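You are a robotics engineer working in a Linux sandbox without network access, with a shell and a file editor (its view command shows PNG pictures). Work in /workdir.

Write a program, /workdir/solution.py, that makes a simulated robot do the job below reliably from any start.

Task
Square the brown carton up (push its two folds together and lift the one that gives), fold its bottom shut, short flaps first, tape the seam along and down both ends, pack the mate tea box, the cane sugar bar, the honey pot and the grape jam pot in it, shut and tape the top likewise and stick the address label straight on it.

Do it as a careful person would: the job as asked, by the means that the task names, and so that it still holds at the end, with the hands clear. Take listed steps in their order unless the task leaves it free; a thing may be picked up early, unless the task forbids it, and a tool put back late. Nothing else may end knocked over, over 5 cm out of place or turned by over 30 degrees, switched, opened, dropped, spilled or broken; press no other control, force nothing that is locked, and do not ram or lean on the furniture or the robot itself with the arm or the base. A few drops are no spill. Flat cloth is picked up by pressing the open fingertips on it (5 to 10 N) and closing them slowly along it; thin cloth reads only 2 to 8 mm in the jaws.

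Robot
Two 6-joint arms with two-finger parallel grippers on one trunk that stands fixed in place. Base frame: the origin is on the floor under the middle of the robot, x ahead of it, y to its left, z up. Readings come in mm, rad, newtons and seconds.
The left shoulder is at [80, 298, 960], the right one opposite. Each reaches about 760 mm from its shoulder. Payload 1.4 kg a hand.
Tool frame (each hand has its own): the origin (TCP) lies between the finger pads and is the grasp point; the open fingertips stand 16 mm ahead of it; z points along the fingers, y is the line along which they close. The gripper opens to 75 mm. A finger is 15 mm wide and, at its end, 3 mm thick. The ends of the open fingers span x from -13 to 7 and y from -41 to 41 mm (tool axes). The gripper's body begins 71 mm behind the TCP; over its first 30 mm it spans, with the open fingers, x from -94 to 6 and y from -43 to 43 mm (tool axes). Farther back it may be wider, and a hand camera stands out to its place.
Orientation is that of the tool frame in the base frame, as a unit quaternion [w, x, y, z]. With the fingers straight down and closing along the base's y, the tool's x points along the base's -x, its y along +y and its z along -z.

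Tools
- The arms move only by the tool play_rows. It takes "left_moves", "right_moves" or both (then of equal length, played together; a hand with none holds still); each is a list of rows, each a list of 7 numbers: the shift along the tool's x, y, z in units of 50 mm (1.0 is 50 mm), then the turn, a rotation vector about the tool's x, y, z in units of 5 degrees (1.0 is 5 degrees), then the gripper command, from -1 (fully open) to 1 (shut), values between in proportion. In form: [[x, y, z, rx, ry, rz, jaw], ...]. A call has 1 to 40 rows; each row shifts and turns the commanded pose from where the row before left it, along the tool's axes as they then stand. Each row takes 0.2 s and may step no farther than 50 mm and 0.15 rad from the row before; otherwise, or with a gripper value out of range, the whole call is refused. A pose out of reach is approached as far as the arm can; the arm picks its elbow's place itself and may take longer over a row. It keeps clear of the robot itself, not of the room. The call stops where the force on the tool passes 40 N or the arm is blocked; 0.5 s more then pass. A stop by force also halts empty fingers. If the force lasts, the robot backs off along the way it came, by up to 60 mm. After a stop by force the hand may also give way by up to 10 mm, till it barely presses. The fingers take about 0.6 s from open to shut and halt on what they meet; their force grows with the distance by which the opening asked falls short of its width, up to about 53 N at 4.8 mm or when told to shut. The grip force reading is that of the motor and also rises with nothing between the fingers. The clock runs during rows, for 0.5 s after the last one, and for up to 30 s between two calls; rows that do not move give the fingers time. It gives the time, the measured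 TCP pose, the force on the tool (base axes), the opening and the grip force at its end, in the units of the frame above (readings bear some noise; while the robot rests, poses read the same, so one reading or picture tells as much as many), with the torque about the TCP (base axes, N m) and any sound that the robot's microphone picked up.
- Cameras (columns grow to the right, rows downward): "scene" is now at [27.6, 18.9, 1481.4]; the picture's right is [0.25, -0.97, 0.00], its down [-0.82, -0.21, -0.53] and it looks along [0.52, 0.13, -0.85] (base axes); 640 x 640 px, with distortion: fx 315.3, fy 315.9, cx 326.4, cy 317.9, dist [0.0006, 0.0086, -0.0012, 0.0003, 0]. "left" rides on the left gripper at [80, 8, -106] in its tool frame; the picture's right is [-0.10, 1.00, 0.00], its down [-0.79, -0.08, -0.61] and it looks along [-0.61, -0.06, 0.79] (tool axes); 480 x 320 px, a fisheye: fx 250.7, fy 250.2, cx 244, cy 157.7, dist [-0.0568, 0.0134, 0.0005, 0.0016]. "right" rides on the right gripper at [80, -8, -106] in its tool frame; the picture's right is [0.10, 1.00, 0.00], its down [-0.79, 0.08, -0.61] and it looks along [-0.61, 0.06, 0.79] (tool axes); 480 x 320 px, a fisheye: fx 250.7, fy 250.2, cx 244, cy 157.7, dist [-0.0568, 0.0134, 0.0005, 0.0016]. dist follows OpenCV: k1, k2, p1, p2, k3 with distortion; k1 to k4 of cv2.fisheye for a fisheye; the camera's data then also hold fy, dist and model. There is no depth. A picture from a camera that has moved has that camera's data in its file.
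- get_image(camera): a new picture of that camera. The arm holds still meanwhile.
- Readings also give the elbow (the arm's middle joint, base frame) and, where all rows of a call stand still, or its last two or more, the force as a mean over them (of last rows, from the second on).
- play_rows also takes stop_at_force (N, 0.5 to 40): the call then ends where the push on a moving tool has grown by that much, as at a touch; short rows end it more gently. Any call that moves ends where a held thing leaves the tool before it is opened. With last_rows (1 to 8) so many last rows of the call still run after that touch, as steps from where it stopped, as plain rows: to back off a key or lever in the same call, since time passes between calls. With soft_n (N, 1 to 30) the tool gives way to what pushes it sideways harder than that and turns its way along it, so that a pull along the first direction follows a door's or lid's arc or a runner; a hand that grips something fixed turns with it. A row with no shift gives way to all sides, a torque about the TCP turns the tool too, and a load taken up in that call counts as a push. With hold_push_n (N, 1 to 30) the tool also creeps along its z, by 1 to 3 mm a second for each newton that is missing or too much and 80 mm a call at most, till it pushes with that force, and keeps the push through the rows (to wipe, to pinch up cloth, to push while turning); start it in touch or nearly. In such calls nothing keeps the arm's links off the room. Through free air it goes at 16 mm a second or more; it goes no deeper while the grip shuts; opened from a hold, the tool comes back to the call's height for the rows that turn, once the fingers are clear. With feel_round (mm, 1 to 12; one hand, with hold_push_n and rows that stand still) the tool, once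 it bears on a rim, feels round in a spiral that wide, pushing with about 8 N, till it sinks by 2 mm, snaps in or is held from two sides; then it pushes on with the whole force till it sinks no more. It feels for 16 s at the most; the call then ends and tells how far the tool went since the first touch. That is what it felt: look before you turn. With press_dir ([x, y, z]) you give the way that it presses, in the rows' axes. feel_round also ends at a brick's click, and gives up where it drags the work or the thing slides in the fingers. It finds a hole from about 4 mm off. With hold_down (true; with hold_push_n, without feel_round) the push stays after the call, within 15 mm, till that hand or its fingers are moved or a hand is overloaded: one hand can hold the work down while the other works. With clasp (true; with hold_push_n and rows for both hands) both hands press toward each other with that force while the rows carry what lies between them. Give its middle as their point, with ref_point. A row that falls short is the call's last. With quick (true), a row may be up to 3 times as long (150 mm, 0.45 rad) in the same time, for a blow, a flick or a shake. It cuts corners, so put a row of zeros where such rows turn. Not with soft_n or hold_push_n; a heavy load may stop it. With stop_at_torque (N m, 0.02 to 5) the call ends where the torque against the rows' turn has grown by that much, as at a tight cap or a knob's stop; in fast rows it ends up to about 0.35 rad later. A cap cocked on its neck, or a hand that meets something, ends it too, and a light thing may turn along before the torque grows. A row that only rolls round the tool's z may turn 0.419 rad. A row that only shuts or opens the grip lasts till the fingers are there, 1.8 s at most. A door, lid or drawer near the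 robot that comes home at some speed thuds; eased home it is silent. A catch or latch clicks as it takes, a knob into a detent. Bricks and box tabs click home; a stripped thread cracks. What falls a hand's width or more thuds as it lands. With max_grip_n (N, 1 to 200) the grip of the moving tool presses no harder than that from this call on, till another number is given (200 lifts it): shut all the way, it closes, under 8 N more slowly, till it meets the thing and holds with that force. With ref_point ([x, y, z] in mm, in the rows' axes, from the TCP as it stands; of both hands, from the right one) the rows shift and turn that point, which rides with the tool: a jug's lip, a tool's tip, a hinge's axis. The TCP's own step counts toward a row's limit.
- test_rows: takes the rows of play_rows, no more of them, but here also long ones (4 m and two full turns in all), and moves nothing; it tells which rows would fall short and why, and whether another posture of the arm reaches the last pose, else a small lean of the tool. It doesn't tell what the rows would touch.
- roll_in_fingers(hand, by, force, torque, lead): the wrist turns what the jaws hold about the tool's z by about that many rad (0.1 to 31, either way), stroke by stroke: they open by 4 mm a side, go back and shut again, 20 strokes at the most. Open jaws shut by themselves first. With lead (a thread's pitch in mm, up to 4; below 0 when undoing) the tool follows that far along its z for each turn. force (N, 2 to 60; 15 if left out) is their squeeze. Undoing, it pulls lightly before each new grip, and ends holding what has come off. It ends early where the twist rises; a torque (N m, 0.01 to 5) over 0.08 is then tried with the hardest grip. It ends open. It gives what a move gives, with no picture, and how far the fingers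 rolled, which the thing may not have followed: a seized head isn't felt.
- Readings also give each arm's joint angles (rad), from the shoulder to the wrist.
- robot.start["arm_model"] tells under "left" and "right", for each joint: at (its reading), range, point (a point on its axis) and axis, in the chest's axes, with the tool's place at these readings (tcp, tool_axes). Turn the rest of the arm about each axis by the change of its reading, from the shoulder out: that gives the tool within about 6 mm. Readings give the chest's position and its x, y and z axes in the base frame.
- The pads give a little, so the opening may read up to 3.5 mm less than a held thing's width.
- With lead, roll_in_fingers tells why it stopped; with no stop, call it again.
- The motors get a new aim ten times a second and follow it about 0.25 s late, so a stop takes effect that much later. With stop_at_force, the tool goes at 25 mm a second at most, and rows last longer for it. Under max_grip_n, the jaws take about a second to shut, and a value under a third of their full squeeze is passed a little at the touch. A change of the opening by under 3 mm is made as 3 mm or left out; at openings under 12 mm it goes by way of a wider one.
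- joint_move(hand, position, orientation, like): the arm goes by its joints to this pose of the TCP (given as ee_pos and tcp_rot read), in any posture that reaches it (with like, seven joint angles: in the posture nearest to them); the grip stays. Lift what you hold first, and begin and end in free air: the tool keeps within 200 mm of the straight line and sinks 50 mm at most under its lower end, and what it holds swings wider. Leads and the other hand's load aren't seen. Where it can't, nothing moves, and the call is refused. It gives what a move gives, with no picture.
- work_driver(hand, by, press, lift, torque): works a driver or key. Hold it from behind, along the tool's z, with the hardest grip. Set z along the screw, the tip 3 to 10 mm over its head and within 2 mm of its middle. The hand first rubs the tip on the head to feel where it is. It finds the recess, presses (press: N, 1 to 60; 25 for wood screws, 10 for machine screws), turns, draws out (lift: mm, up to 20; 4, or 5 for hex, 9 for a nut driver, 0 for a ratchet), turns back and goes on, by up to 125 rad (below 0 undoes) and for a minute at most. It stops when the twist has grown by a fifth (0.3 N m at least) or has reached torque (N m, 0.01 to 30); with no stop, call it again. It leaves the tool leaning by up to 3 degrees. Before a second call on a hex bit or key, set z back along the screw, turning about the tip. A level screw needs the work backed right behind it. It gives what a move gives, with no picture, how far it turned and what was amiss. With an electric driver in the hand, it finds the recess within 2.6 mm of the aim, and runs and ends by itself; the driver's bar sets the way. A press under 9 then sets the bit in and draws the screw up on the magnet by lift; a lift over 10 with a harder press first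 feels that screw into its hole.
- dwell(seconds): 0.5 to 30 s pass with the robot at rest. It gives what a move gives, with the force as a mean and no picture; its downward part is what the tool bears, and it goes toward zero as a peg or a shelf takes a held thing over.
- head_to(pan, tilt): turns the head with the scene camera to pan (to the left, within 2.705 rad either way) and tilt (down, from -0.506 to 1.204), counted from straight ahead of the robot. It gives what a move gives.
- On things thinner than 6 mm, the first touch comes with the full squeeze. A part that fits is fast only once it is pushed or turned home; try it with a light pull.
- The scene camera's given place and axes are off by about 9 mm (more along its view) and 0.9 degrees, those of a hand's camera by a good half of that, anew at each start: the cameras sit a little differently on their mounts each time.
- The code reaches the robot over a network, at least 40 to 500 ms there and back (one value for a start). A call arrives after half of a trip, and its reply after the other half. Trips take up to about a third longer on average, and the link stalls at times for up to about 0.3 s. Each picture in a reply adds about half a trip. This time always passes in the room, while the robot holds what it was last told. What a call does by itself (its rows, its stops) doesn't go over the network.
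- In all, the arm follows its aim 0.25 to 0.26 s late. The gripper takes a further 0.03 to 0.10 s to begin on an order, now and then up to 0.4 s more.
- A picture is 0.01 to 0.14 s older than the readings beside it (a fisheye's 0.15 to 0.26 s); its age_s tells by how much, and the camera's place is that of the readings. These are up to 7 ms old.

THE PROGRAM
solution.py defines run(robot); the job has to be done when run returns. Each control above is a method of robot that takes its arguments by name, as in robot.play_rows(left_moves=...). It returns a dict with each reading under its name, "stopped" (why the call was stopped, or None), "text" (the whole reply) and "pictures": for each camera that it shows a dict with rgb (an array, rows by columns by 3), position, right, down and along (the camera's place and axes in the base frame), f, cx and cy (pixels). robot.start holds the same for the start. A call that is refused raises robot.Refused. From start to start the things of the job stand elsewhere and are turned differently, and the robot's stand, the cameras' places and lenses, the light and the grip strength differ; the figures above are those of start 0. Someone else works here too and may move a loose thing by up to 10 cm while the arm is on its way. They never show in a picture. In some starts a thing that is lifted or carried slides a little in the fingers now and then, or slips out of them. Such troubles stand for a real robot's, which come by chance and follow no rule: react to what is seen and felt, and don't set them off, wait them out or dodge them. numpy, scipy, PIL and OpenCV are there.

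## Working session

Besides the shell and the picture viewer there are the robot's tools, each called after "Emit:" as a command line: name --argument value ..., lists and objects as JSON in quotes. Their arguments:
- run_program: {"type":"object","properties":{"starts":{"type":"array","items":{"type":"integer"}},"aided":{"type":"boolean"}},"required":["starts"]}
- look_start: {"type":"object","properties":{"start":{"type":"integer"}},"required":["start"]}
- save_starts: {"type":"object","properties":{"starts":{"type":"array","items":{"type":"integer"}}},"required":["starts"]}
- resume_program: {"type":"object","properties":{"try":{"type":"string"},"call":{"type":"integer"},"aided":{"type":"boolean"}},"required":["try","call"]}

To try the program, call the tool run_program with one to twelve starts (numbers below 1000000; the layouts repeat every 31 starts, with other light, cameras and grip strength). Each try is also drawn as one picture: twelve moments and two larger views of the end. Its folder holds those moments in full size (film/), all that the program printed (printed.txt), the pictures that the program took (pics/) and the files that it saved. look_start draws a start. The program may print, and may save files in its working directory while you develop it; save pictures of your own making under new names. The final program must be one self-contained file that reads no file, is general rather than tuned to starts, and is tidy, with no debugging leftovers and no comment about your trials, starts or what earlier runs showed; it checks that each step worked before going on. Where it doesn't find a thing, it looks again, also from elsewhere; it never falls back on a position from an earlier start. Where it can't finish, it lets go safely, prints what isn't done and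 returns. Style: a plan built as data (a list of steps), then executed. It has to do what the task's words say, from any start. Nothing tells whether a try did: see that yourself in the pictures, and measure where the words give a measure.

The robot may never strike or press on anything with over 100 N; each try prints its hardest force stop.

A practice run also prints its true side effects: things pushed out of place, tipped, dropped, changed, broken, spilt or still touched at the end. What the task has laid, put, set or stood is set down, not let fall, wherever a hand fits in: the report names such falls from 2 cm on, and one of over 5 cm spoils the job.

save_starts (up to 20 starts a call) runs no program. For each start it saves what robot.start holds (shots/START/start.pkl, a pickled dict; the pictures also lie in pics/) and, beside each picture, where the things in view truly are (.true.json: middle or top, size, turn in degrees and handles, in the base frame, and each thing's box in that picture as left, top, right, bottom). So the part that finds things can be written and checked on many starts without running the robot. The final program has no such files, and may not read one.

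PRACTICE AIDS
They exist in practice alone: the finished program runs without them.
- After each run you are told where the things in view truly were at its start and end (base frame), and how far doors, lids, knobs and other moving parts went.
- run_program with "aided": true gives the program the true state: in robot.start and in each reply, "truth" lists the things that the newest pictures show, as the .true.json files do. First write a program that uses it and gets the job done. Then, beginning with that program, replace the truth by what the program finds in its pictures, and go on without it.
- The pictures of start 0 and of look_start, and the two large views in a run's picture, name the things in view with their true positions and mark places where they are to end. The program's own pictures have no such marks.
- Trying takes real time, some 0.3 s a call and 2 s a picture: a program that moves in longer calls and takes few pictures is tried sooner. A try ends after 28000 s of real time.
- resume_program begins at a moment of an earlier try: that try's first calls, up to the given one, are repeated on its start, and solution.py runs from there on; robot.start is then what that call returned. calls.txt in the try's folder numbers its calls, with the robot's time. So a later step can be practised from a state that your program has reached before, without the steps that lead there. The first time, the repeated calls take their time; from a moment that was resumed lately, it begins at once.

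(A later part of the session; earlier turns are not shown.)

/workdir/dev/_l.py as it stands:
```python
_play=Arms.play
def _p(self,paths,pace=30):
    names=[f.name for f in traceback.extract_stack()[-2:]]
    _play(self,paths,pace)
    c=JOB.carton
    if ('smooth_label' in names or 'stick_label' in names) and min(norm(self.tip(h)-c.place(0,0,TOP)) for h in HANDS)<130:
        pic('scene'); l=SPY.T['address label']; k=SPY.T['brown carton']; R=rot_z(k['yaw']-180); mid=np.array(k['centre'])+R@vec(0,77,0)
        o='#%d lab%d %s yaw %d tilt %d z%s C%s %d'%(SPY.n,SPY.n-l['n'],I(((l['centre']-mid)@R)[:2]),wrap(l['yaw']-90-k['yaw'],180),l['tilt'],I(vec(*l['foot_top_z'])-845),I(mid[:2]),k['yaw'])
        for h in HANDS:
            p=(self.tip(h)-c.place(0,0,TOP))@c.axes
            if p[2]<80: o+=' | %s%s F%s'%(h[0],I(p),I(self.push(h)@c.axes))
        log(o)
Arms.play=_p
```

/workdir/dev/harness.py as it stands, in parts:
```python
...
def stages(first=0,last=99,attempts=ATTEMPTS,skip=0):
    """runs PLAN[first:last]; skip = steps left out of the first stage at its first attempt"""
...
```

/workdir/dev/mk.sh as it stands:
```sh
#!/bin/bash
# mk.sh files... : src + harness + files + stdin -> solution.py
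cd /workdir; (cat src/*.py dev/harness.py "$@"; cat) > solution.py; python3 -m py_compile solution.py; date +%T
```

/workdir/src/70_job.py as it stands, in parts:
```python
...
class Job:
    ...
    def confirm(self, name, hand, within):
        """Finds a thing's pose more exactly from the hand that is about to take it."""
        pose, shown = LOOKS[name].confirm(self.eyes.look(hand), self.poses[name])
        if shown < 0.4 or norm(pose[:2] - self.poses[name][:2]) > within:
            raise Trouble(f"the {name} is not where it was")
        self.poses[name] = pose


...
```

```bash
cd /workdir; sed -i 's/if shown < 0.4 or norm(pose\[:2\] - self.poses\[name\]\[:2\]) > within/if shown < 0.2 or norm(pose[:2] - self.poses[name][:2]) > within/' src/70_job.py; grep -n "shown < 0.2" src/70_job.py; grep "confirm jam" runs/10[3-8]_*/out.txt | sed 's/[][]/ /g' | awk '{e=sqrt($9*$9+$10*$10); if(e>9) print}' | cut -c1-100; cd dev; time (OMP_NUM_THREADS=1 V=1 python3 dry.py 26 27 29 30 2 28 2>&1 | cut -c1-200 | tail -12)
```

```text
58:        if shown < 0.2 or norm(pose[:2] - self.poses[name][:2]) > within:
runs/103_start0/out.txt:#399 confirm jam right  547 -319    0  0.71  -9  4  0 
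runs/103_start0/out.txt:#401 confirm jam right  540 -319    0  0.56  -16   4   0 
runs/103_start0/out.txt:#417 confirm jam right  557 -329    0  0.71  -10   3   0 
runs/103_start0/out.txt:#419 confirm jam right  551 -328    0  0.55  -16   4   0 
runs/103_start0/out.txt:#437 confirm jam right  561 -333    0  0.51  -16   8   0 
runs/103_start0/out.txt:#454 confirm jam right  577 -335    0  0.57  -11  10   0 
runs/103_start0/out.txt:#471 confirm jam right  581 -348    0  0.58  -11  10   0 
runs/105_start28/out.txt:#119 confirm jam right  723 -232    0  0.40  -13   0   0 
runs/107_start28/out.txt:#130 confirm jam right  728 -237    0  0.11  -8 -5  0 
runs/107_start28/out.txt:#161 confirm jam right  722 -238    0  0.45  -14  -6   0 
runs/108_start21/out.txt:#68 confirm jam right  553 -340    0  0.00  61 39  0 
runs/108_start24/out.txt:#87 confirm jam right  538 -375    0  1.00  -8 -17   0 
runs/108_start24/out.txt:#89 confirm jam right  538 -375    0  0.00  -24 -69   0 
26 n431 t30 turntapeg:1 movetapeg:0 taketapeg:0 movetea:2 movetea:2 movetea:2 movehone:1 movehone:1 movehone:1 movejam:2 movejam:2 movejam:2 squa:2 stancartu:3 foldflap:1 truecartu:3 foldshorf:4 foldl
27 n431 t29 turntapeg:1 movetapeg:1 taketapeg:0 movetea:2 movetea:2 movetea:2 movesuga:1 movesuga:1 movesuga:1 movehone:2 movehone:2 movehone:2 squa:0 stancartu:1 foldflap:1 truecartu:3 foldshorf:4 fo
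29 n416 t28 turntapeg:1 movetapeg:1 taketapeg:0 movesuga:1 movesuga:1 movesuga:1 movejam:2 movejam:2 movejam:2 squa:1 stancartu:2 foldflap:1 truecartu:6 foldshorf:4 foldlongf:1 tapecart:4 slidcart:1 t
30 n416 t27 turntapeg:1 movetapeg:1 taketapeg:0 movetea:2 movetea:2 movetea:2 movejam:2 movejam:2 movejam:2 squa:0 stancartu:2 foldflap:1 truecartu:3 foldshorf:4 foldlongf:1 tapecart:4 slidcart:1 take
 2 n416 t28 turntapeg:1 movetapeg:0 taketapeg:0 movehone:1 movehone:1 movehone:1 movejam:2 movejam:2 movejam:2 squa:3 stancartu:2 foldflap:1 truecartu:3 foldshorf:4 foldlongf:1 tapecart:4 slidcart:1 t
28 n432 t29 turntapeg:1 movetapeg:0 taketapeg:0 movetea:2 movetea:2 movetea:2 movehone:1 movehone:1 movehone:1 movejam:4 movejam:4 movejam:4 squa:1 stancartu:1 foldflap:1 truecartu:5 foldshorf:4 foldl
real	1m26.722s
user	2m47.511s
sys	0m2.924s
```

```bash
cd /workdir; dev/mk.sh dev/_l.py <<'EOF'
def main(a): stages()
EOF
```

```text
21:10:37
```

Emit:
run_program --starts '[26,27,29,30,0,4,12,2,28,9,17,20]' --aided true

```text
start 26: the program ran to its end; ended at 1295 s after 658 calls; force stops 0; side effects: none; picture: runs/112_start26/film.png
truly, at the start (base frame, mm): brown carton middle [407.0, 189.0, 742.0], turned -92.0 degrees; mate tea box middle [392.0, 409.0, 761.0], turned 4.0 degrees; brown carton inside top [363.0, 191.0, 818.0], turned -92.0 degrees; cane sugar bar middle [365.0, 518.0, 758.0], turned 149.0 degrees; honey pot middle [381.0, -161.0, 763.0], turned -71.0 degrees; grape jam pot middle [541.0, -106.0, 763.0], turned 164.0 degrees; address label middle [507.0, 432.0, 815.0], turned -106.0 degrees; brown carton back bottom flap middle [313.0, 43.0, 751.0], turned to 0.0 degrees (shut 90.0, open 0.0); brown carton back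 wall middle [401.0, 39.0, 751.0], turned to 178.0 degrees (shut 90.0, open 0.0); brown carton left bottom flap middle [324.0, 228.0, 748.0], turned to 0.0 degrees (shut 90.0, open 0.0); brown carton left wall middle [409.0, 224.0, 748.0], turned to 2.0 degrees (shut 90.0, open 0.0); label feeder middle [532.0, 425.0, 777.0], turned -106.0 degrees; brown carton front bottom flap middle [319.0, 193.0, 742.0], turned to 0.0 degrees (shut 90.0, open 0.0); brown carton left top flap middle [494.0, 221.0, 748.0], turned to 0.0 degrees (shut 90.0, open 0.0); brown carton back top flap middle [490.0, 36.0, 751.0], turned to 0.0 degrees (shut 90.0, open 0.0); brown carton front top flap middle [496.0, 186.0, 742.0], turned to 0.0 degrees (shut 90.0, open 0.0)
truly, at the end (base frame, mm): brown carton middle [403.0, -81.0, 792.0], turned 147.0 degrees; brown carton inside top [445.0, -17.0, 748.0], turned 147.0 degrees; cane sugar bar middle [475.0, -69.0, 765.0], turned 147.0 degrees; address label middle [454.0, 4.0, 845.0], turned -122.0 degrees; label feeder middle [532.0, 425.0, 777.0], turned -106.0 degrees; red tape gun middle [502.0, -319.0, 769.0], turned 2.0 degrees
truly, parts that move: brown carton back bottom flap turns from 90 (shut) to 0 (open) degrees: 0 at the start, -5.7 to 90.3 on the way, 90 at the end; brown carton back wall turns from 90 (shut) to 0 (open) degrees: 178 at the start, 45 to 178 on the way, 89.8 at the end; brown carton left bottom flap turns from 90 (shut) to 0 (open) degrees: 0 at the start, 0 to 140.5 on the way, 89.7 at the end; brown carton left wall turns from 90 (shut) to 0 (open) degrees: 2 at the start, 2 to 135 on the way, 90.2 at the end; brown carton front bottom flap turns from 90 (shut) to 0 (open) degrees: 0 at the start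, -10.9 to 90.3 on the way, 90 at the end; brown carton left top flap turns from 90 (shut) to 0 (open) degrees: 0 at the start, -3.2 to 124.8 on the way, 90 at the end; brown carton back top flap turns from 90 (shut) to 0 (open) degrees: 0 at the start, -1.5 to 90.3 on the way, 89.9 at the end; brown carton front top flap turns from 90 (shut) to 0 (open) degrees: 0 at the start, -1.6 to 90.3 on the way, 90 at the end

start 27: the program ran to its end; ended at 1595 s after 659 calls; force stops 0; side effects: none; picture: runs/112_start27/film.png
truly, at the start (base frame, mm): brown carton middle [482.0, -40.0, 742.0], turned -90.0 degrees; mate tea box middle [420.0, 159.0, 761.0], turned 110.0 degrees; brown carton inside top [437.0, -40.0, 818.0], turned -90.0 degrees; cane sugar bar middle [538.0, 209.0, 758.0], turned -37.0 degrees; honey pot middle [411.0, -331.0, 763.0], turned -125.0 degrees; grape jam pot middle [582.0, -345.0, 763.0], turned 60.0 degrees; address label middle [694.0, 184.0, 815.0], turned -109.0 degrees; brown carton right bottom flap middle [398.0, -225.0, 744.0], turned to -0.0 degrees (shut 90.0, open 0.0); red tape gun middle [553.0, -466.0, 769.0], turned 2.0 degrees; brown carton back bottom flap middle [394.0, -190.0, 751.0], turned to 0.0 degrees (shut 90.0, open 0.0); brown carton back wall middle [482.0, -190.0, 751.0], turned to 178.0 degrees (shut 90.0, open 0.0)
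truly, at the end (base frame, mm): brown carton middle [413.0, -83.0, 792.0], turned 148.0 degrees; brown carton inside top [454.0, -18.0, 748.0], turned 148.0 degrees; cane sugar bar middle [483.0, -72.0, 765.0], turned -34.0 degrees; address label middle [461.0, 8.0, 845.0], turned -122.0 degrees; red tape gun middle [557.0, -471.0, 769.0], turned 1.0 degrees
truly, parts that move: brown carton right bottom flap turns from 90 (shut) to 0 (open) degrees: -0 at the start, -0.8 to 140.7 on the way, 89.7 at the end; brown carton back bottom flap turns from 90 (shut) to 0 (open) degrees: 0 at the start, -3 to 90.3 on the way, 90 at the end; brown carton back wall turns from 90 (shut) to 0 (open) degrees: 178 at the start, 45 to 178 on the way, 89.9 at the end; brown carton left bottom flap turns from 90 (shut) to 0 (open) degrees: 0 at the start, -0.6 to 142.8 on the way, 89.7 at the end; brown carton left wall turns from 90 (shut) to 0 (open) degrees: 2 at the start, 2 to 135 on the way, 90.1 at the end; brown carton left top flap turns from 90 (shut) to 0 (open) degrees: 0 at the start, -0.9 to 127 on the way, 89.9 at the end; brown carton front bottom flap turns from 90 (shut) to 0 (open) degrees: 0 at the start, -10.1 to 90.3 on the way, 90 at the end; brown carton front top flap turns from 90 (shut) to 0 (open) degrees: 0 at the start, -1.7 to 90.3 on the way, 90 at the end
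Trouble pack the tea the tea is not where it was

start 29: the program ran to its end; ended at 876 s after 437 calls; force stops 0; side effects: none; picture: runs/112_start29/film.png
truly, at the start (base frame, mm): brown carton middle [440.0, -39.0, 742.0], turned -89.0 degrees; mate tea box middle [546.0, 287.0, 761.0], turned 21.0 degrees; brown carton inside top [396.0, -40.0, 818.0], turned -89.0 degrees; cane sugar bar middle [392.0, 185.0, 758.0], turned -96.0 degrees; honey pot middle [363.0, -362.0, 763.0], turned -162.0 degrees; grape jam pot middle [503.0, -375.0, 763.0], turned 156.0 degrees; address label middle [582.0, 163.0, 815.0], turned -114.0 degrees; red tape gun middle [503.0, -516.0, 769.0], turned 2.0 degrees; brown carton right bottom flap middle [359.0, -226.0, 744.0], turned to -0.0 degrees (shut 90.0, open 0.0); brown carton back bottom flap middle [354.0, -191.0, 751.0], turned to 0.0 degrees (shut 90.0, open 0.0); brown carton back wall middle [443.0, -189.0, 751.0], turned to 178.0 degrees (shut 90.0, open 0.0)
truly, at the end (base frame, mm): brown carton middle [419.0, -95.0, 866.0], turned -26.0 degrees; mate tea box middle [546.0, 287.0, 761.0], turned 21.0 degrees; brown carton inside top [452.0, -26.0, 911.0], turned -26.0 degrees; cane sugar bar middle [406.0, 330.0, 758.0], turned -174.0 degrees; honey pot middle [363.0, -362.0, 763.0], turned -162.0 degrees; grape jam pot middle [580.0, -395.0, 763.0], turned 130.0 degrees; address label middle [582.0, 163.0, 815.0], turned -114.0 degrees; red tape gun middle [485.0, -533.0, 769.0], turned 41.0 degrees; brown carton front bottom flap middle [435.0, -61.0, 917.0], turned to 90.3 degrees (shut 90.0, open 0.0)
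truly, parts that move: brown carton right bottom flap turns from 90 (shut) to 0 (open) degrees: -0 at the start, -1.3 to 141.4 on the way, 90 at the end; brown carton back bottom flap turns from 90 (shut) to 0 (open) degrees: 0 at the start, -3.6 to 90.3 on the way, 90.2 at the end; brown carton back wall turns from 90 (shut) to 0 (open) degrees: 178 at the start, 45 to 178 on the way, 90.2 at the end; brown carton left wall turns from 90 (shut) to 0 (open) degrees: 2 at the start, 2 to 135 on the way, 89.8 at the end; brown carton left top flap turns from 90 (shut) to 0 (open) degrees: 0 at the start, 0 to 0 on the way, 0 at the end; brown carton left bottom flap turns from 90 (shut) to 0 (open) degrees: 0 at the start, -1.2 to 142 on the way, 90 at the end; brown carton front top flap turns from 90 (shut) to 0 (open) degrees: 0 at the start, -2.3 to 2.8 on the way, -0.2 at the end; brown carton front bottom flap turns from 90 (shut) to 0 (open) degrees: 0 at the start, -1.5 to 90.3 on the way, 90.3 at the end
Trouble tape the bottom stopped in row 8 (right hand): the arm was blocked; the commanded pose is now the measured one
Trouble tape the bottom stopped in row 8 (right hand): the arm was blocked; the commanded pose is now the measured one
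Trouble tape the bottom stopped in row 8 (right hand): the arm was blocked; the commanded pose is now the measured one
Trouble tape the bottom stopped in row 8 (right hand): the arm was blocked; the commanded pose is now the measured one
Trouble tape the bottom stopped in row 8 (right hand): the arm was blocked; the commanded pose is now the measured one

start 30: the program ran to its end; ended at 1243 s after 634 calls; force stops 0; side effects: none; picture: runs/112_start30/film.png
truly, at the start (base frame, mm): brown carton middle [410.0, -14.0, 742.0], turned -84.0 degrees; mate tea box middle [444.0, 237.0, 761.0], turned 59.0 degrees; brown carton inside top [366.0, -19.0, 818.0], turned -84.0 degrees; cane sugar bar middle [448.0, 342.0, 758.0], turned 18.0 degrees; honey pot middle [367.0, -341.0, 763.0], turned -150.0 degrees; grape jam pot middle [516.0, -313.0, 763.0], turned 157.0 degrees; address label middle [635.0, 175.0, 815.0], turned -110.0 degrees; brown carton back bottom flap middle [338.0, -173.0, 751.0], turned to 0.0 degrees (shut 90.0, open 0.0); brown carton back wall middle [427.0, -163.0, 751.0], turned to 178.0 degrees (shut 90.0, open 0.0); brown carton back top flap middle [515.0, -153.0, 751.0], turned to 0.0 degrees (shut 90.0, open 0.0); brown carton front bottom flap middle [322.0, -24.0, 742.0], turned to 0.0 degrees (shut 90.0, open 0.0); brown carton left wall middle [406.0, 21.0, 748.0], turned to 2.0 degrees (shut 90.0, open 0.0); brown carton left bottom flap middle [322.0, 12.0, 748.0], turned to 0.0 degrees (shut 90.0, open 0.0); brown carton left top flap middle [491.0, 30.0, 748.0], turned to 0.0 degrees (shut 90.0, open 0.0); brown carton front top flap middle [498.0, -4.0, 742.0], turned to 0.0 degrees (shut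 90.0, open 0.0); label feeder middle [660.0, 166.0, 777.0], turned -110.0 degrees
truly, at the end (base frame, mm): brown carton middle [403.0, -106.0, 792.0], turned 146.0 degrees; cane sugar bar middle [472.0, -101.0, 765.0], turned -36.0 degrees; address label middle [458.0, -21.0, 845.0], turned -124.0 degrees; red tape gun middle [501.0, -467.0, 769.0], turned 1.0 degrees
truly, parts that move: brown carton back bottom flap turns from 90 (shut) to 0 (open) degrees: 0 at the start, -5 to 90.3 on the way, 90 at the end; brown carton back wall turns from 90 (shut) to 0 (open) degrees: 178 at the start, 45 to 178 on the way, 90.1 at the end; brown carton back top flap turns from 90 (shut) to 0 (open) degrees: 0 at the start, -0.8 to 90.3 on the way, 89.9 at the end; brown carton front bottom flap turns from 90 (shut) to 0 (open) degrees: 0 at the start, -12 to 90.3 on the way, 90.2 at the end; brown carton left wall turns from 90 (shut) to 0 (open) degrees: 2 at the start, 2 to 135 on the way, 89.9 at the end; brown carton left bottom flap turns from 90 (shut) to 0 (open) degrees: 0 at the start, -0.7 to 143.3 on the way, 89.7 at the end; brown carton left top flap turns from 90 (shut) to 0 (open) degrees: 0 at the start, -2.4 to 126.2 on the way, 90 at the end; brown carton front top flap turns from 90 (shut) to 0 (open) degrees: 0 at the start, -1.2 to 90.3 on the way, 90 at the end

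start 0: the program ran to its end; ended at 1368 s after 622 calls; force stops 0; side effects: none; picture: runs/112_start0/film.png
truly, at the start (base frame, mm): mate tea box middle [347.0, 433.0, 761.0], turned -77.0 degrees; brown carton inside top [416.0, 163.0, 818.0], turned -98.0 degrees; cane sugar bar middle [457.0, 488.0, 758.0], turned -33.0 degrees; honey pot middle [359.0, -201.0, 763.0], turned 124.0 degrees; grape jam pot middle [531.0, -196.0, 763.0], turned -28.0 degrees; address label middle [633.0, 322.0, 815.0], turned -121.0 degrees; brown carton back bottom flap middle [352.0, 20.0, 751.0], turned to 0.0 degrees (shut 90.0, open 0.0); brown carton back wall middle [440.0, 8.0, 751.0], turned to 178.0 degrees (shut 90.0, open 0.0); brown carton left bottom flap middle [381.0, 203.0, 748.0], turned to 0.0 degrees (shut 90.0, open 0.0); brown carton front bottom flap middle [373.0, 169.0, 742.0], turned to 0.0 degrees (shut 90.0, open 0.0); brown carton left wall middle [465.0, 192.0, 748.0], turned to 2.0 degrees (shut 90.0, open 0.0); brown carton back top flap middle [528.0, -4.0, 751.0], turned to 0.0 degrees (shut 90.0, open 0.0); brown carton left top flap middle [550.0, 180.0, 748.0], turned to 0.0 degrees (shut 90.0, open 0.0); brown carton front top flap middle [549.0, 145.0, 742.0], turned to 0.0 degrees (shut 90.0, open 0.0); label feeder middle [655.0, 308.0, 777.0], turned -121.0 degrees
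truly, at the end (base frame, mm): brown carton middle [406.0, -84.0, 792.0], turned 148.0 degrees; brown carton inside top [447.0, -19.0, 748.0], turned 148.0 degrees; cane sugar bar middle [478.0, -77.0, 765.0], turned -33.0 degrees; address label middle [460.0, 1.0, 845.0], turned -122.0 degrees; red tape gun middle [501.0, -366.0, 769.0], turned 2.0 degrees
truly, parts that move: brown carton back bottom flap turns from 90 (shut) to 0 (open) degrees: 0 at the start, -1.5 to 90.3 on the way, 90 at the end; brown carton back wall turns from 90 (shut) to 0 (open) degrees: 178 at the start, 45 to 178 on the way, 89.8 at the end; brown carton left bottom flap turns from 90 (shut) to 0 (open) degrees: 0 at the start, -1.2 to 136.1 on the way, 89.7 at the end; brown carton front bottom flap turns from 90 (shut) to 0 (open) degrees: 0 at the start, -1.5 to 90.3 on the way, 90 at the end; brown carton left wall turns from 90 (shut) to 0 (open) degrees: 2 at the start, 2 to 135 on the way, 90.2 at the end; brown carton back top flap turns from 90 (shut) to 0 (open) degrees: 0 at the start, -3.5 to 90.3 on the way, 89.8 at the end; brown carton left top flap turns from 90 (shut) to 0 (open) degrees: 0 at the start, -2.1 to 129.6 on the way, 89.8 at the end; brown carton front top flap turns from 90 (shut) to 0 (open) degrees: 0 at the start, -0.5 to 90.3 on the way, 90 at the end

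start 4: the program ran to its end; ended at 1437 s after 713 calls; force stops 0; side effects: none; picture: runs/112_start4/film.png
truly, at the start (base frame, mm): mate tea box middle [386.0, 377.0, 761.0], turned 143.0 degrees; brown carton inside top [480.0, -6.0, 818.0], turned -122.0 degrees; cane sugar bar middle [518.0, 379.0, 758.0], turned 147.0 degrees; honey pot middle [365.0, -343.0, 763.0], turned -125.0 degrees; grape jam pot middle [509.0, -342.0, 763.0], turned -100.0 degrees; address label middle [486.0, 195.0, 815.0], turned -68.0 degrees; red tape gun middle [503.0, -466.0, 769.0], turned 2.0 degrees; brown carton right top flap middle [492.0, -231.0, 744.0], turned to -0.0 degrees (shut 90.0, open 0.0); brown carton right wall middle [420.0, -187.0, 744.0], turned to 2.0 degrees (shut 90.0, open 0.0); brown carton back top flap middle [514.0, -204.0, 751.0], turned to 0.0 degrees (shut 90.0, open 0.0); label feeder middle [511.0, 205.0, 777.0], turned -68.0 degrees; brown carton back wall middle [438.0, -157.0, 751.0], turned to 178.0 degrees (shut 90.0, open 0.0); brown carton right bottom flap middle [348.0, -142.0, 744.0], turned to -0.0 degrees (shut 90.0, open 0.0)
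truly, at the end (base frame, mm): brown carton middle [407.0, -112.0, 792.0], turned 152.0 degrees; cane sugar bar middle [475.0, -93.0, 765.0], turned 150.0 degrees; address label middle [435.0, -12.0, 845.0], turned -114.0 degrees; red tape gun middle [505.0, -466.0, 769.0], turned 1.0 degrees; label feeder middle [511.0, 205.0, 777.0], turned -68.0 degrees; brown carton front top flap middle [425.0, -78.0, 843.0], turned to 90.0 degrees (shut 90.0, open 0.0)
truly, parts that move: brown carton right top flap turns from 90 (shut) to 0 (open) degrees: -0 at the start, -7.3 to 124.3 on the way, 89.7 at the end; brown carton right wall turns from 90 (shut) to 0 (open) degrees: 2 at the start, 2 to 135 on the way, 89.4 at the end; brown carton back top flap turns from 90 (shut) to 0 (open) degrees: 0 at the start, -2.5 to 90.3 on the way, 89.8 at the end; brown carton back wall turns from 90 (shut) to 0 (open) degrees: 178 at the start, 45 to 178 on the way, 90.6 at the end; brown carton right bottom flap turns from 90 (shut) to 0 (open) degrees: -0 at the start, -2.1 to 140 on the way, 89.7 at the end; brown carton left bottom flap turns from 90 (shut) to 0 (open) degrees: 0 at the start, -1.2 to 139.3 on the way, 89.7 at the end; brown carton front bottom flap turns from 90 (shut) to 0 (open) degrees: 0 at the start, -1.5 to 90.3 on the way, 90 at the end; brown carton left wall turns from 90 (shut) to 0 (open) degrees: 2 at the start, 2 to 135 on the way, 89.4 at the end

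start 12: the program ran to its end; ended at 1576 s after 702 calls; force stops 0; side effects: none; picture: runs/112_start12/film.png
truly, at the start (base frame, mm): brown carton middle [478.0, 43.0, 742.0], turned -70.0 degrees; mate tea box middle [402.0, 288.0, 761.0], turned 171.0 degrees; brown carton inside top [436.0, 28.0, 818.0], turned -70.0 degrees; cane sugar bar middle [479.0, 526.0, 758.0], turned 66.0 degrees; honey pot middle [354.0, -210.0, 763.0], turned 169.0 degrees; grape jam pot middle [556.0, -245.0, 763.0], turned -135.0 degrees; address label middle [597.0, 337.0, 815.0], turned -115.0 degrees; brown carton front bottom flap middle [395.0, 12.0, 742.0], turned to 0.0 degrees (shut 90.0, open 0.0); brown carton left bottom flap middle [386.0, 47.0, 748.0], turned to 0.0 degrees (shut 90.0, open 0.0); brown carton back bottom flap middle [447.0, -128.0, 751.0], turned to 0.0 degrees (shut 90.0, open 0.0); brown carton left wall middle [466.0, 76.0, 748.0], turned to 2.0 degrees (shut 90.0, open 0.0); brown carton back wall middle [530.0, -97.0, 751.0], turned to 178.0 degrees (shut 90.0, open 0.0); brown carton left top flap middle [545.0, 106.0, 748.0], turned to 0.0 degrees (shut 90.0, open 0.0); label feeder middle [621.0, 326.0, 777.0], turned -115.0 degrees; brown carton front top flap middle [561.0, 74.0, 742.0], turned to 0.0 degrees (shut 90.0, open 0.0); brown carton back top flap middle [613.0, -66.0, 751.0], turned to 0.0 degrees (shut 90.0, open 0.0)
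truly, at the end (base frame, mm): brown carton middle [408.0, -76.0, 792.0], turned 148.0 degrees; brown carton inside top [448.0, -11.0, 748.0], turned 148.0 degrees; cane sugar bar middle [480.0, -63.0, 765.0], turned -32.0 degrees; address label middle [458.0, 14.0, 845.0], turned -122.0 degrees; red tape gun middle [505.0, -372.0, 769.0], turned 2.0 degrees
truly, parts that move: brown carton front bottom flap turns from 90 (shut) to 0 (open) degrees: 0 at the start, -11.8 to 90.3 on the way, 90 at the end; brown carton left bottom flap turns from 90 (shut) to 0 (open) degrees: 0 at the start, -1.2 to 147.6 on the way, 89.7 at the end; brown carton back bottom flap turns from 90 (shut) to 0 (open) degrees: 0 at the start, -3.3 to 90.3 on the way, 90 at the end; brown carton left wall turns from 90 (shut) to 0 (open) degrees: 2 at the start, 2 to 135 on the way, 89.5 at the end; brown carton back wall turns from 90 (shut) to 0 (open) degrees: 178 at the start, 45 to 178 on the way, 90.5 at the end; brown carton left top flap turns from 90 (shut) to 0 (open) degrees: 0 at the start, -2.9 to 123.8 on the way, 89.9 at the end; brown carton front top flap turns from 90 (shut) to 0 (open) degrees: 0 at the start, -1.5 to 90.3 on the way, 89.9 at the end; brown carton back top flap turns from 90 (shut) to 0 (open) degrees: 0 at the start, -2.3 to 90.3 on the way, 89.9 at the end
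Trouble fold the bottom shut stopped in row 5 (left hand): the arm was blocked; the commanded pose is now the measured one
Trouble fold the bottom shut stopped in row 30 (left hand): the arm was blocked; the commanded pose is now the measured one

start 2: the program ran to its end; ended at 1543 s after 652 calls; force stops 0; side effects: none; picture: runs/112_start2/film.png
truly, at the start (base frame, mm): brown carton middle [409.0, 89.0, 742.0], turned -66.0 degrees; mate tea box middle [329.0, 490.0, 761.0], turned -87.0 degrees; brown carton inside top [368.0, 71.0, 818.0], turned -66.0 degrees; cane sugar bar middle [512.0, 492.0, 758.0], turned -74.0 degrees; honey pot middle [553.0, -250.0, 763.0], turned -73.0 degrees; grape jam pot middle [368.0, -206.0, 763.0], turned 76.0 degrees; address label middle [400.0, 320.0, 815.0], turned -93.0 degrees; brown carton front bottom flap middle [328.0, 53.0, 742.0], turned to 0.0 degrees (shut 90.0, open 0.0); brown carton left bottom flap middle [317.0, 86.0, 748.0], turned to 0.0 degrees (shut 90.0, open 0.0); brown carton back bottom flap middle [389.0, -84.0, 751.0], turned to 0.0 degrees (shut 90.0, open 0.0); brown carton left wall middle [395.0, 121.0, 748.0], turned to 2.0 degrees (shut 90.0, open 0.0); brown carton back wall middle [470.0, -48.0, 751.0], turned to 178.0 degrees (shut 90.0, open 0.0); brown carton left top flap middle [472.0, 156.0, 748.0], turned to 0.0 degrees (shut 90.0, open 0.0); brown carton front top flap middle [490.0, 126.0, 742.0], turned to 0.0 degrees (shut 90.0, open 0.0); brown carton back top flap middle [551.0, -11.0, 751.0], turned to 0.0 degrees (shut 90.0, open 0.0); label feeder middle [426.0, 319.0, 777.0], turned -93.0 degrees
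truly, at the end (base frame, mm): brown carton middle [415.0, -82.0, 792.0], turned 152.0 degrees; brown carton inside top [451.0, -15.0, 748.0], turned 152.0 degrees; cane sugar bar middle [485.0, -66.0, 765.0], turned 151.0 degrees; address label middle [459.0, 3.0, 845.0], turned -127.0 degrees; label feeder middle [426.0, 319.0, 777.0], turned -93.0 degrees; red tape gun middle [452.0, -371.0, 769.0], turned 1.0 degrees
truly, parts that move: brown carton front bottom flap turns from 90 (shut) to 0 (open) degrees: 0 at the start, -1.5 to 90.3 on the way, 90 at the end; brown carton left bottom flap turns from 90 (shut) to 0 (open) degrees: 0 at the start, 0 to 142.3 on the way, 89.7 at the end; brown carton back bottom flap turns from 90 (shut) to 0 (open) degrees: 0 at the start, -3.1 to 90.3 on the way, 90 at the end; brown carton left wall turns from 90 (shut) to 0 (open) degrees: 2 at the start, 2 to 135 on the way, 89.7 at the end; brown carton back wall turns from 90 (shut) to 0 (open) degrees: 178 at the start, 45 to 178 on the way, 90.3 at the end; brown carton left top flap turns from 90 (shut) to 0 (open) degrees: 0 at the start, -1.5 to 128.9 on the way, 89.9 at the end; brown carton front top flap turns from 90 (shut) to 0 (open) degrees: 0 at the start, -1.4 to 90.3 on the way, 90 at the end; brown carton back top flap turns from 90 (shut) to 0 (open) degrees: 0 at the start, -0.9 to 90.2 on the way, 89.8 at the end
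Trouble make room for the work stopped in row 5 (right hand): the held thing left the tool; the commanded pose is now the measured one

start 28: the program ran to its end; ended at 641 s after 265 calls; force stops 0; side effects: none; picture: runs/112_start28/film.png
truly, at the start (base frame, mm): brown carton middle [508.0, 72.0, 742.0], turned -81.0 degrees; mate tea box middle [526.0, 323.0, 761.0], turned -28.0 degrees; brown carton inside top [464.0, 65.0, 818.0], turned -81.0 degrees; cane sugar bar middle [517.0, 464.0, 758.0], turned -107.0 degrees; honey pot middle [486.0, -248.0, 763.0], turned -66.0 degrees; grape jam pot middle [736.0, -232.0, 763.0], turned -34.0 degrees; address label middle [717.0, 323.0, 815.0], turned -57.0 degrees; brown carton back bottom flap middle [444.0, -90.0, 751.0], turned to 0.0 degrees (shut 90.0, open 0.0); brown carton front bottom flap middle [420.0, 58.0, 742.0], turned to 0.0 degrees (shut 90.0, open 0.0); brown carton left bottom flap middle [419.0, 93.0, 748.0], turned to 0.0 degrees (shut 90.0, open 0.0); brown carton back wall middle [532.0, -76.0, 751.0], turned to 178.0 degrees (shut 90.0, open 0.0); brown carton left wall middle [502.0, 107.0, 748.0], turned to 2.0 degrees (shut 90.0, open 0.0); brown carton back top flap middle [619.0, -62.0, 751.0], turned to 0.0 degrees (shut 90.0, open 0.0); brown carton front top flap middle [596.0, 86.0, 742.0], turned to 0.0 degrees (shut 90.0, open 0.0); brown carton left top flap middle [586.0, 120.0, 748.0], turned to 0.0 degrees (shut 90.0, open 0.0)
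truly, at the end (base frame, mm): brown carton middle [639.0, -208.0, 866.0], turned -10.0 degrees; mate tea box middle [487.0, 384.0, 761.0], turned -32.0 degrees; brown carton inside top [651.0, -133.0, 911.0], turned -10.0 degrees; cane sugar bar middle [517.0, 464.0, 758.0], turned -107.0 degrees; honey pot middle [486.0, -373.0, 763.0], turned -92.0 degrees; grape jam pot middle [620.0, -374.0, 763.0], turned -58.0 degrees; address label middle [717.0, 323.0, 815.0], turned -57.0 degrees; red tape gun middle [507.0, -533.0, 769.0], turned 39.0 degrees
truly, parts that move: brown carton back bottom flap turns from 90 (shut) to 0 (open) degrees: 0 at the start, -2.3 to 90.3 on the way, 90.3 at the end; brown carton front bottom flap turns from 90 (shut) to 0 (open) degrees: 0 at the start, -1.5 to 90.3 on the way, 90.3 at the end; brown carton left bottom flap turns from 90 (shut) to 0 (open) degrees: 0 at the start, -0.5 to 143.6 on the way, 90 at the end; brown carton back wall turns from 90 (shut) to 0 (open) degrees: 178 at the start, 45 to 178 on the way, 90.3 at the end; brown carton left wall turns from 90 (shut) to 0 (open) degrees: 2 at the start, 2 to 135 on the way, 89.7 at the end; brown carton back top flap turns from 90 (shut) to 0 (open) degrees: 0 at the start, -0.1 to 1.4 on the way, -0.1 at the end; brown carton front top flap turns from 90 (shut) to 0 (open) degrees: 0 at the start, -0.1 to 4.8 on the way, 1.4 at the end; brown carton left top flap turns from 90 (shut) to 0 (open) degrees: 0 at the start, 0 to 0 on the way, 0 at the end
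Trouble make room for the work the tea is not where it was
Trouble tape the bottom stopped in row 3 (left hand): the arm was blocked (hand on something outside); the commanded pose is now the measured one
Trouble tape the bottom there is no room or reach to slide the carton
Trouble tape the bottom there is no room or reach to slide the carton
Trouble tape the bottom there is no room or reach to slide the carton
Trouble tape the bottom there is no room or reach to slide the carton

start 9: the program ran to its end; ended at 1533 s after 654 calls; force stops 0; side effects: none; picture: runs/112_start9/film.png
truly, at the start (base frame, mm): brown carton middle [511.0, 56.0, 742.0], turned -91.0 degrees; mate tea box middle [577.0, 256.0, 761.0], turned 130.0 degrees; brown carton inside top [467.0, 57.0, 818.0], turned -91.0 degrees; cane sugar bar middle [481.0, 406.0, 758.0], turned -27.0 degrees; honey pot middle [482.0, -279.0, 763.0], turned -140.0 degrees; grape jam pot middle [574.0, -274.0, 763.0], turned -95.0 degrees; address label middle [693.0, 267.0, 815.0], turned -103.0 degrees; brown carton back bottom flap middle [420.0, -92.0, 751.0], turned to 0.0 degrees (shut 90.0, open 0.0); brown carton front bottom flap middle [423.0, 58.0, 742.0], turned to 0.0 degrees (shut 90.0, open 0.0); brown carton left bottom flap middle [427.0, 93.0, 748.0], turned to 0.0 degrees (shut 90.0, open 0.0); brown carton back wall middle [509.0, -93.0, 751.0], turned to 178.0 degrees (shut 90.0, open 0.0); brown carton left wall middle [512.0, 92.0, 748.0], turned to 2.0 degrees (shut 90.0, open 0.0); brown carton back top flap middle [597.0, -95.0, 751.0], turned to 0.0 degrees (shut 90.0, open 0.0)
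truly, at the end (base frame, mm): brown carton middle [472.0, -98.0, 792.0], turned 155.0 degrees; cane sugar bar middle [541.0, -77.0, 765.0], turned -27.0 degrees; address label middle [512.0, -5.0, 845.0], turned -116.0 degrees
truly, parts that move: brown carton back bottom flap turns from 90 (shut) to 0 (open) degrees: 0 at the start, -2.9 to 90.3 on the way, 90 at the end; brown carton front bottom flap turns from 90 (shut) to 0 (open) degrees: 0 at the start, -2.4 to 90.3 on the way, 90 at the end; brown carton left bottom flap turns from 90 (shut) to 0 (open) degrees: 0 at the start, -0.7 to 140 on the way, 89.7 at the end; brown carton back wall turns from 90 (shut) to 0 (open) degrees: 178 at the start, 45 to 178 on the way, 90.1 at the end; brown carton left wall turns from 90 (shut) to 0 (open) degrees: 2 at the start, 2 to 135 on the way, 89.9 at the end; brown carton back top flap turns from 90 (shut) to 0 (open) degrees: 0 at the start, -1.5 to 90.3 on the way, 89.8 at the end; brown carton left top flap turns from 90 (shut) to 0 (open) degrees: 0 at the start, -3.1 to 124.1 on the way, 90 at the end; brown carton front top flap turns from 90 (shut) to 0 (open) degrees: 0 at the start, -1.9 to 90.3 on the way, 89.9 at the end
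Trouble make room for the work the jam is not where it was

start 17: the program ran to its end; ended at 1384 s after 708 calls; force stops 0; side effects: none; picture: runs/112_start17/film.png
truly, at the start (base frame, mm): brown carton middle [502.0, 126.0, 742.0], turned -73.0 degrees; mate tea box middle [474.0, 324.0, 761.0], turned -43.0 degrees; brown carton inside top [460.0, 113.0, 818.0], turned -73.0 degrees; cane sugar bar middle [500.0, 505.0, 758.0], turned 80.0 degrees; honey pot middle [414.0, -195.0, 763.0], turned -102.0 degrees; grape jam pot middle [546.0, -199.0, 763.0], turned -103.0 degrees; address label middle [688.0, 361.0, 815.0], turned -68.0 degrees; red tape gun middle [553.0, -316.0, 769.0], turned 2.0 degrees; brown carton right bottom flap middle [475.0, -75.0, 744.0], turned to -0.0 degrees (shut 90.0, open 0.0); brown carton back bottom flap middle [461.0, -43.0, 751.0], turned to 0.0 degrees (shut 90.0, open 0.0)
truly, at the end (base frame, mm): brown carton middle [411.0, -78.0, 792.0], turned 147.0 degrees; brown carton inside top [452.0, -13.0, 748.0], turned 147.0 degrees; cane sugar bar middle [482.0, -72.0, 765.0], turned -34.0 degrees; address label middle [464.0, 16.0, 845.0], turned -122.0 degrees; red tape gun middle [549.0, -316.0, 769.0], turned 2.0 degrees
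truly, parts that move: brown carton right bottom flap turns from 90 (shut) to 0 (open) degrees: -0 at the start, -1.6 to 143.8 on the way, 89.7 at the end; brown carton back bottom flap turns from 90 (shut) to 0 (open) degrees: 0 at the start, -3.6 to 90.3 on the way, 90 at the end; brown carton left wall turns from 90 (shut) to 0 (open) degrees: 2 at the start, 2 to 135 on the way, 89.9 at the end; brown carton left bottom flap turns from 90 (shut) to 0 (open) degrees: 0 at the start, -0.7 to 141.5 on the way, 89.7 at the end; brown carton left top flap turns from 90 (shut) to 0 (open) degrees: 0 at the start, -1.5 to 127.3 on the way, 89.8 at the end; brown carton front bottom flap turns from 90 (shut) to 0 (open) degrees: 0 at the start, -11.1 to 90.3 on the way, 90.1 at the end; brown carton front top flap turns from 90 (shut) to 0 (open) degrees: 0 at the start, -1.1 to 90.3 on the way, 90 at the end; brown carton back wall turns from 90 (shut) to 0 (open) degrees: 178 at the start, 45 to 178 on the way, 90.1 at the end
Trouble tape the top stopped in row 4 (left hand): the arm was blocked (hand on something outside); the commanded pose is now the measured one

start 20: the program ran to its end; ended at 1527 s after 652 calls; force stops 0; side effects: none; picture: runs/112_start20/film.png
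truly, at the start (base frame, mm): brown carton middle [526.0, 58.0, 742.0], turned -92.0 degrees; mate tea box middle [516.0, 232.0, 761.0], turned 150.0 degrees; brown carton inside top [482.0, 60.0, 818.0], turned -92.0 degrees; cane sugar bar middle [530.0, 343.0, 758.0], turned 60.0 degrees; honey pot middle [431.0, -293.0, 763.0], turned 105.0 degrees; grape jam pot middle [529.0, -280.0, 763.0], turned -64.0 degrees; address label middle [678.0, 271.0, 815.0], turned -78.0 degrees; brown carton back bottom flap middle [433.0, -89.0, 751.0], turned to 0.0 degrees (shut 90.0, open 0.0); brown carton back wall middle [521.0, -92.0, 751.0], turned to 178.0 degrees (shut 90.0, open 0.0); brown carton front bottom flap middle [438.0, 61.0, 742.0], turned to 0.0 degrees (shut 90.0, open 0.0); brown carton left bottom flap middle [443.0, 96.0, 748.0], turned to 0.0 degrees (shut 90.0, open 0.0); brown carton left wall middle [528.0, 93.0, 748.0], turned to 2.0 degrees (shut 90.0, open 0.0); brown carton back top flap middle [610.0, -95.0, 751.0], turned to 0.0 degrees (shut 90.0, open 0.0); brown carton front top flap middle [615.0, 55.0, 742.0], turned to 0.0 degrees (shut 90.0, open 0.0); brown carton left top flap middle [612.0, 90.0, 748.0], turned to 0.0 degrees (shut 90.0, open 0.0)
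truly, at the end (base frame, mm): brown carton middle [412.0, -77.0, 792.0], turned 148.0 degrees; brown carton inside top [453.0, -11.0, 748.0], turned 148.0 degrees; cane sugar bar middle [485.0, -63.0, 765.0], turned -33.0 degrees; address label middle [462.0, 13.0, 845.0], turned -121.0 degrees; red tape gun middle [556.0, -416.0, 769.0], turned 3.0 degrees
truly, parts that move: brown carton back bottom flap turns from 90 (shut) to 0 (open) degrees: 0 at the start, -1.5 to 90.3 on the way, 90 at the end; brown carton back wall turns from 90 (shut) to 0 (open) degrees: 178 at the start, 45 to 178 on the way, 90.5 at the end; brown carton front bottom flap turns from 90 (shut) to 0 (open) degrees: 0 at the start, -1.5 to 90.3 on the way, 90 at the end; brown carton left bottom flap turns from 90 (shut) to 0 (open) degrees: 0 at the start, 0 to 142 on the way, 89.7 at the end; brown carton left wall turns from 90 (shut) to 0 (open) degrees: 2 at the start, 2 to 135 on the way, 89.4 at the end; brown carton back top flap turns from 90 (shut) to 0 (open) degrees: 0 at the start, -1.5 to 90.2 on the way, 89.9 at the end; brown carton front top flap turns from 90 (shut) to 0 (open) degrees: 0 at the start, -1.8 to 90.3 on the way, 90 at the end; brown carton left top flap turns from 90 (shut) to 0 (open) degrees: 0 at the start, -2 to 129.1 on the way, 89.9 at the end
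Trouble make room for the work stopped in row 6 (left hand): the held thing left the tool; the commanded pose is now the measured one
```

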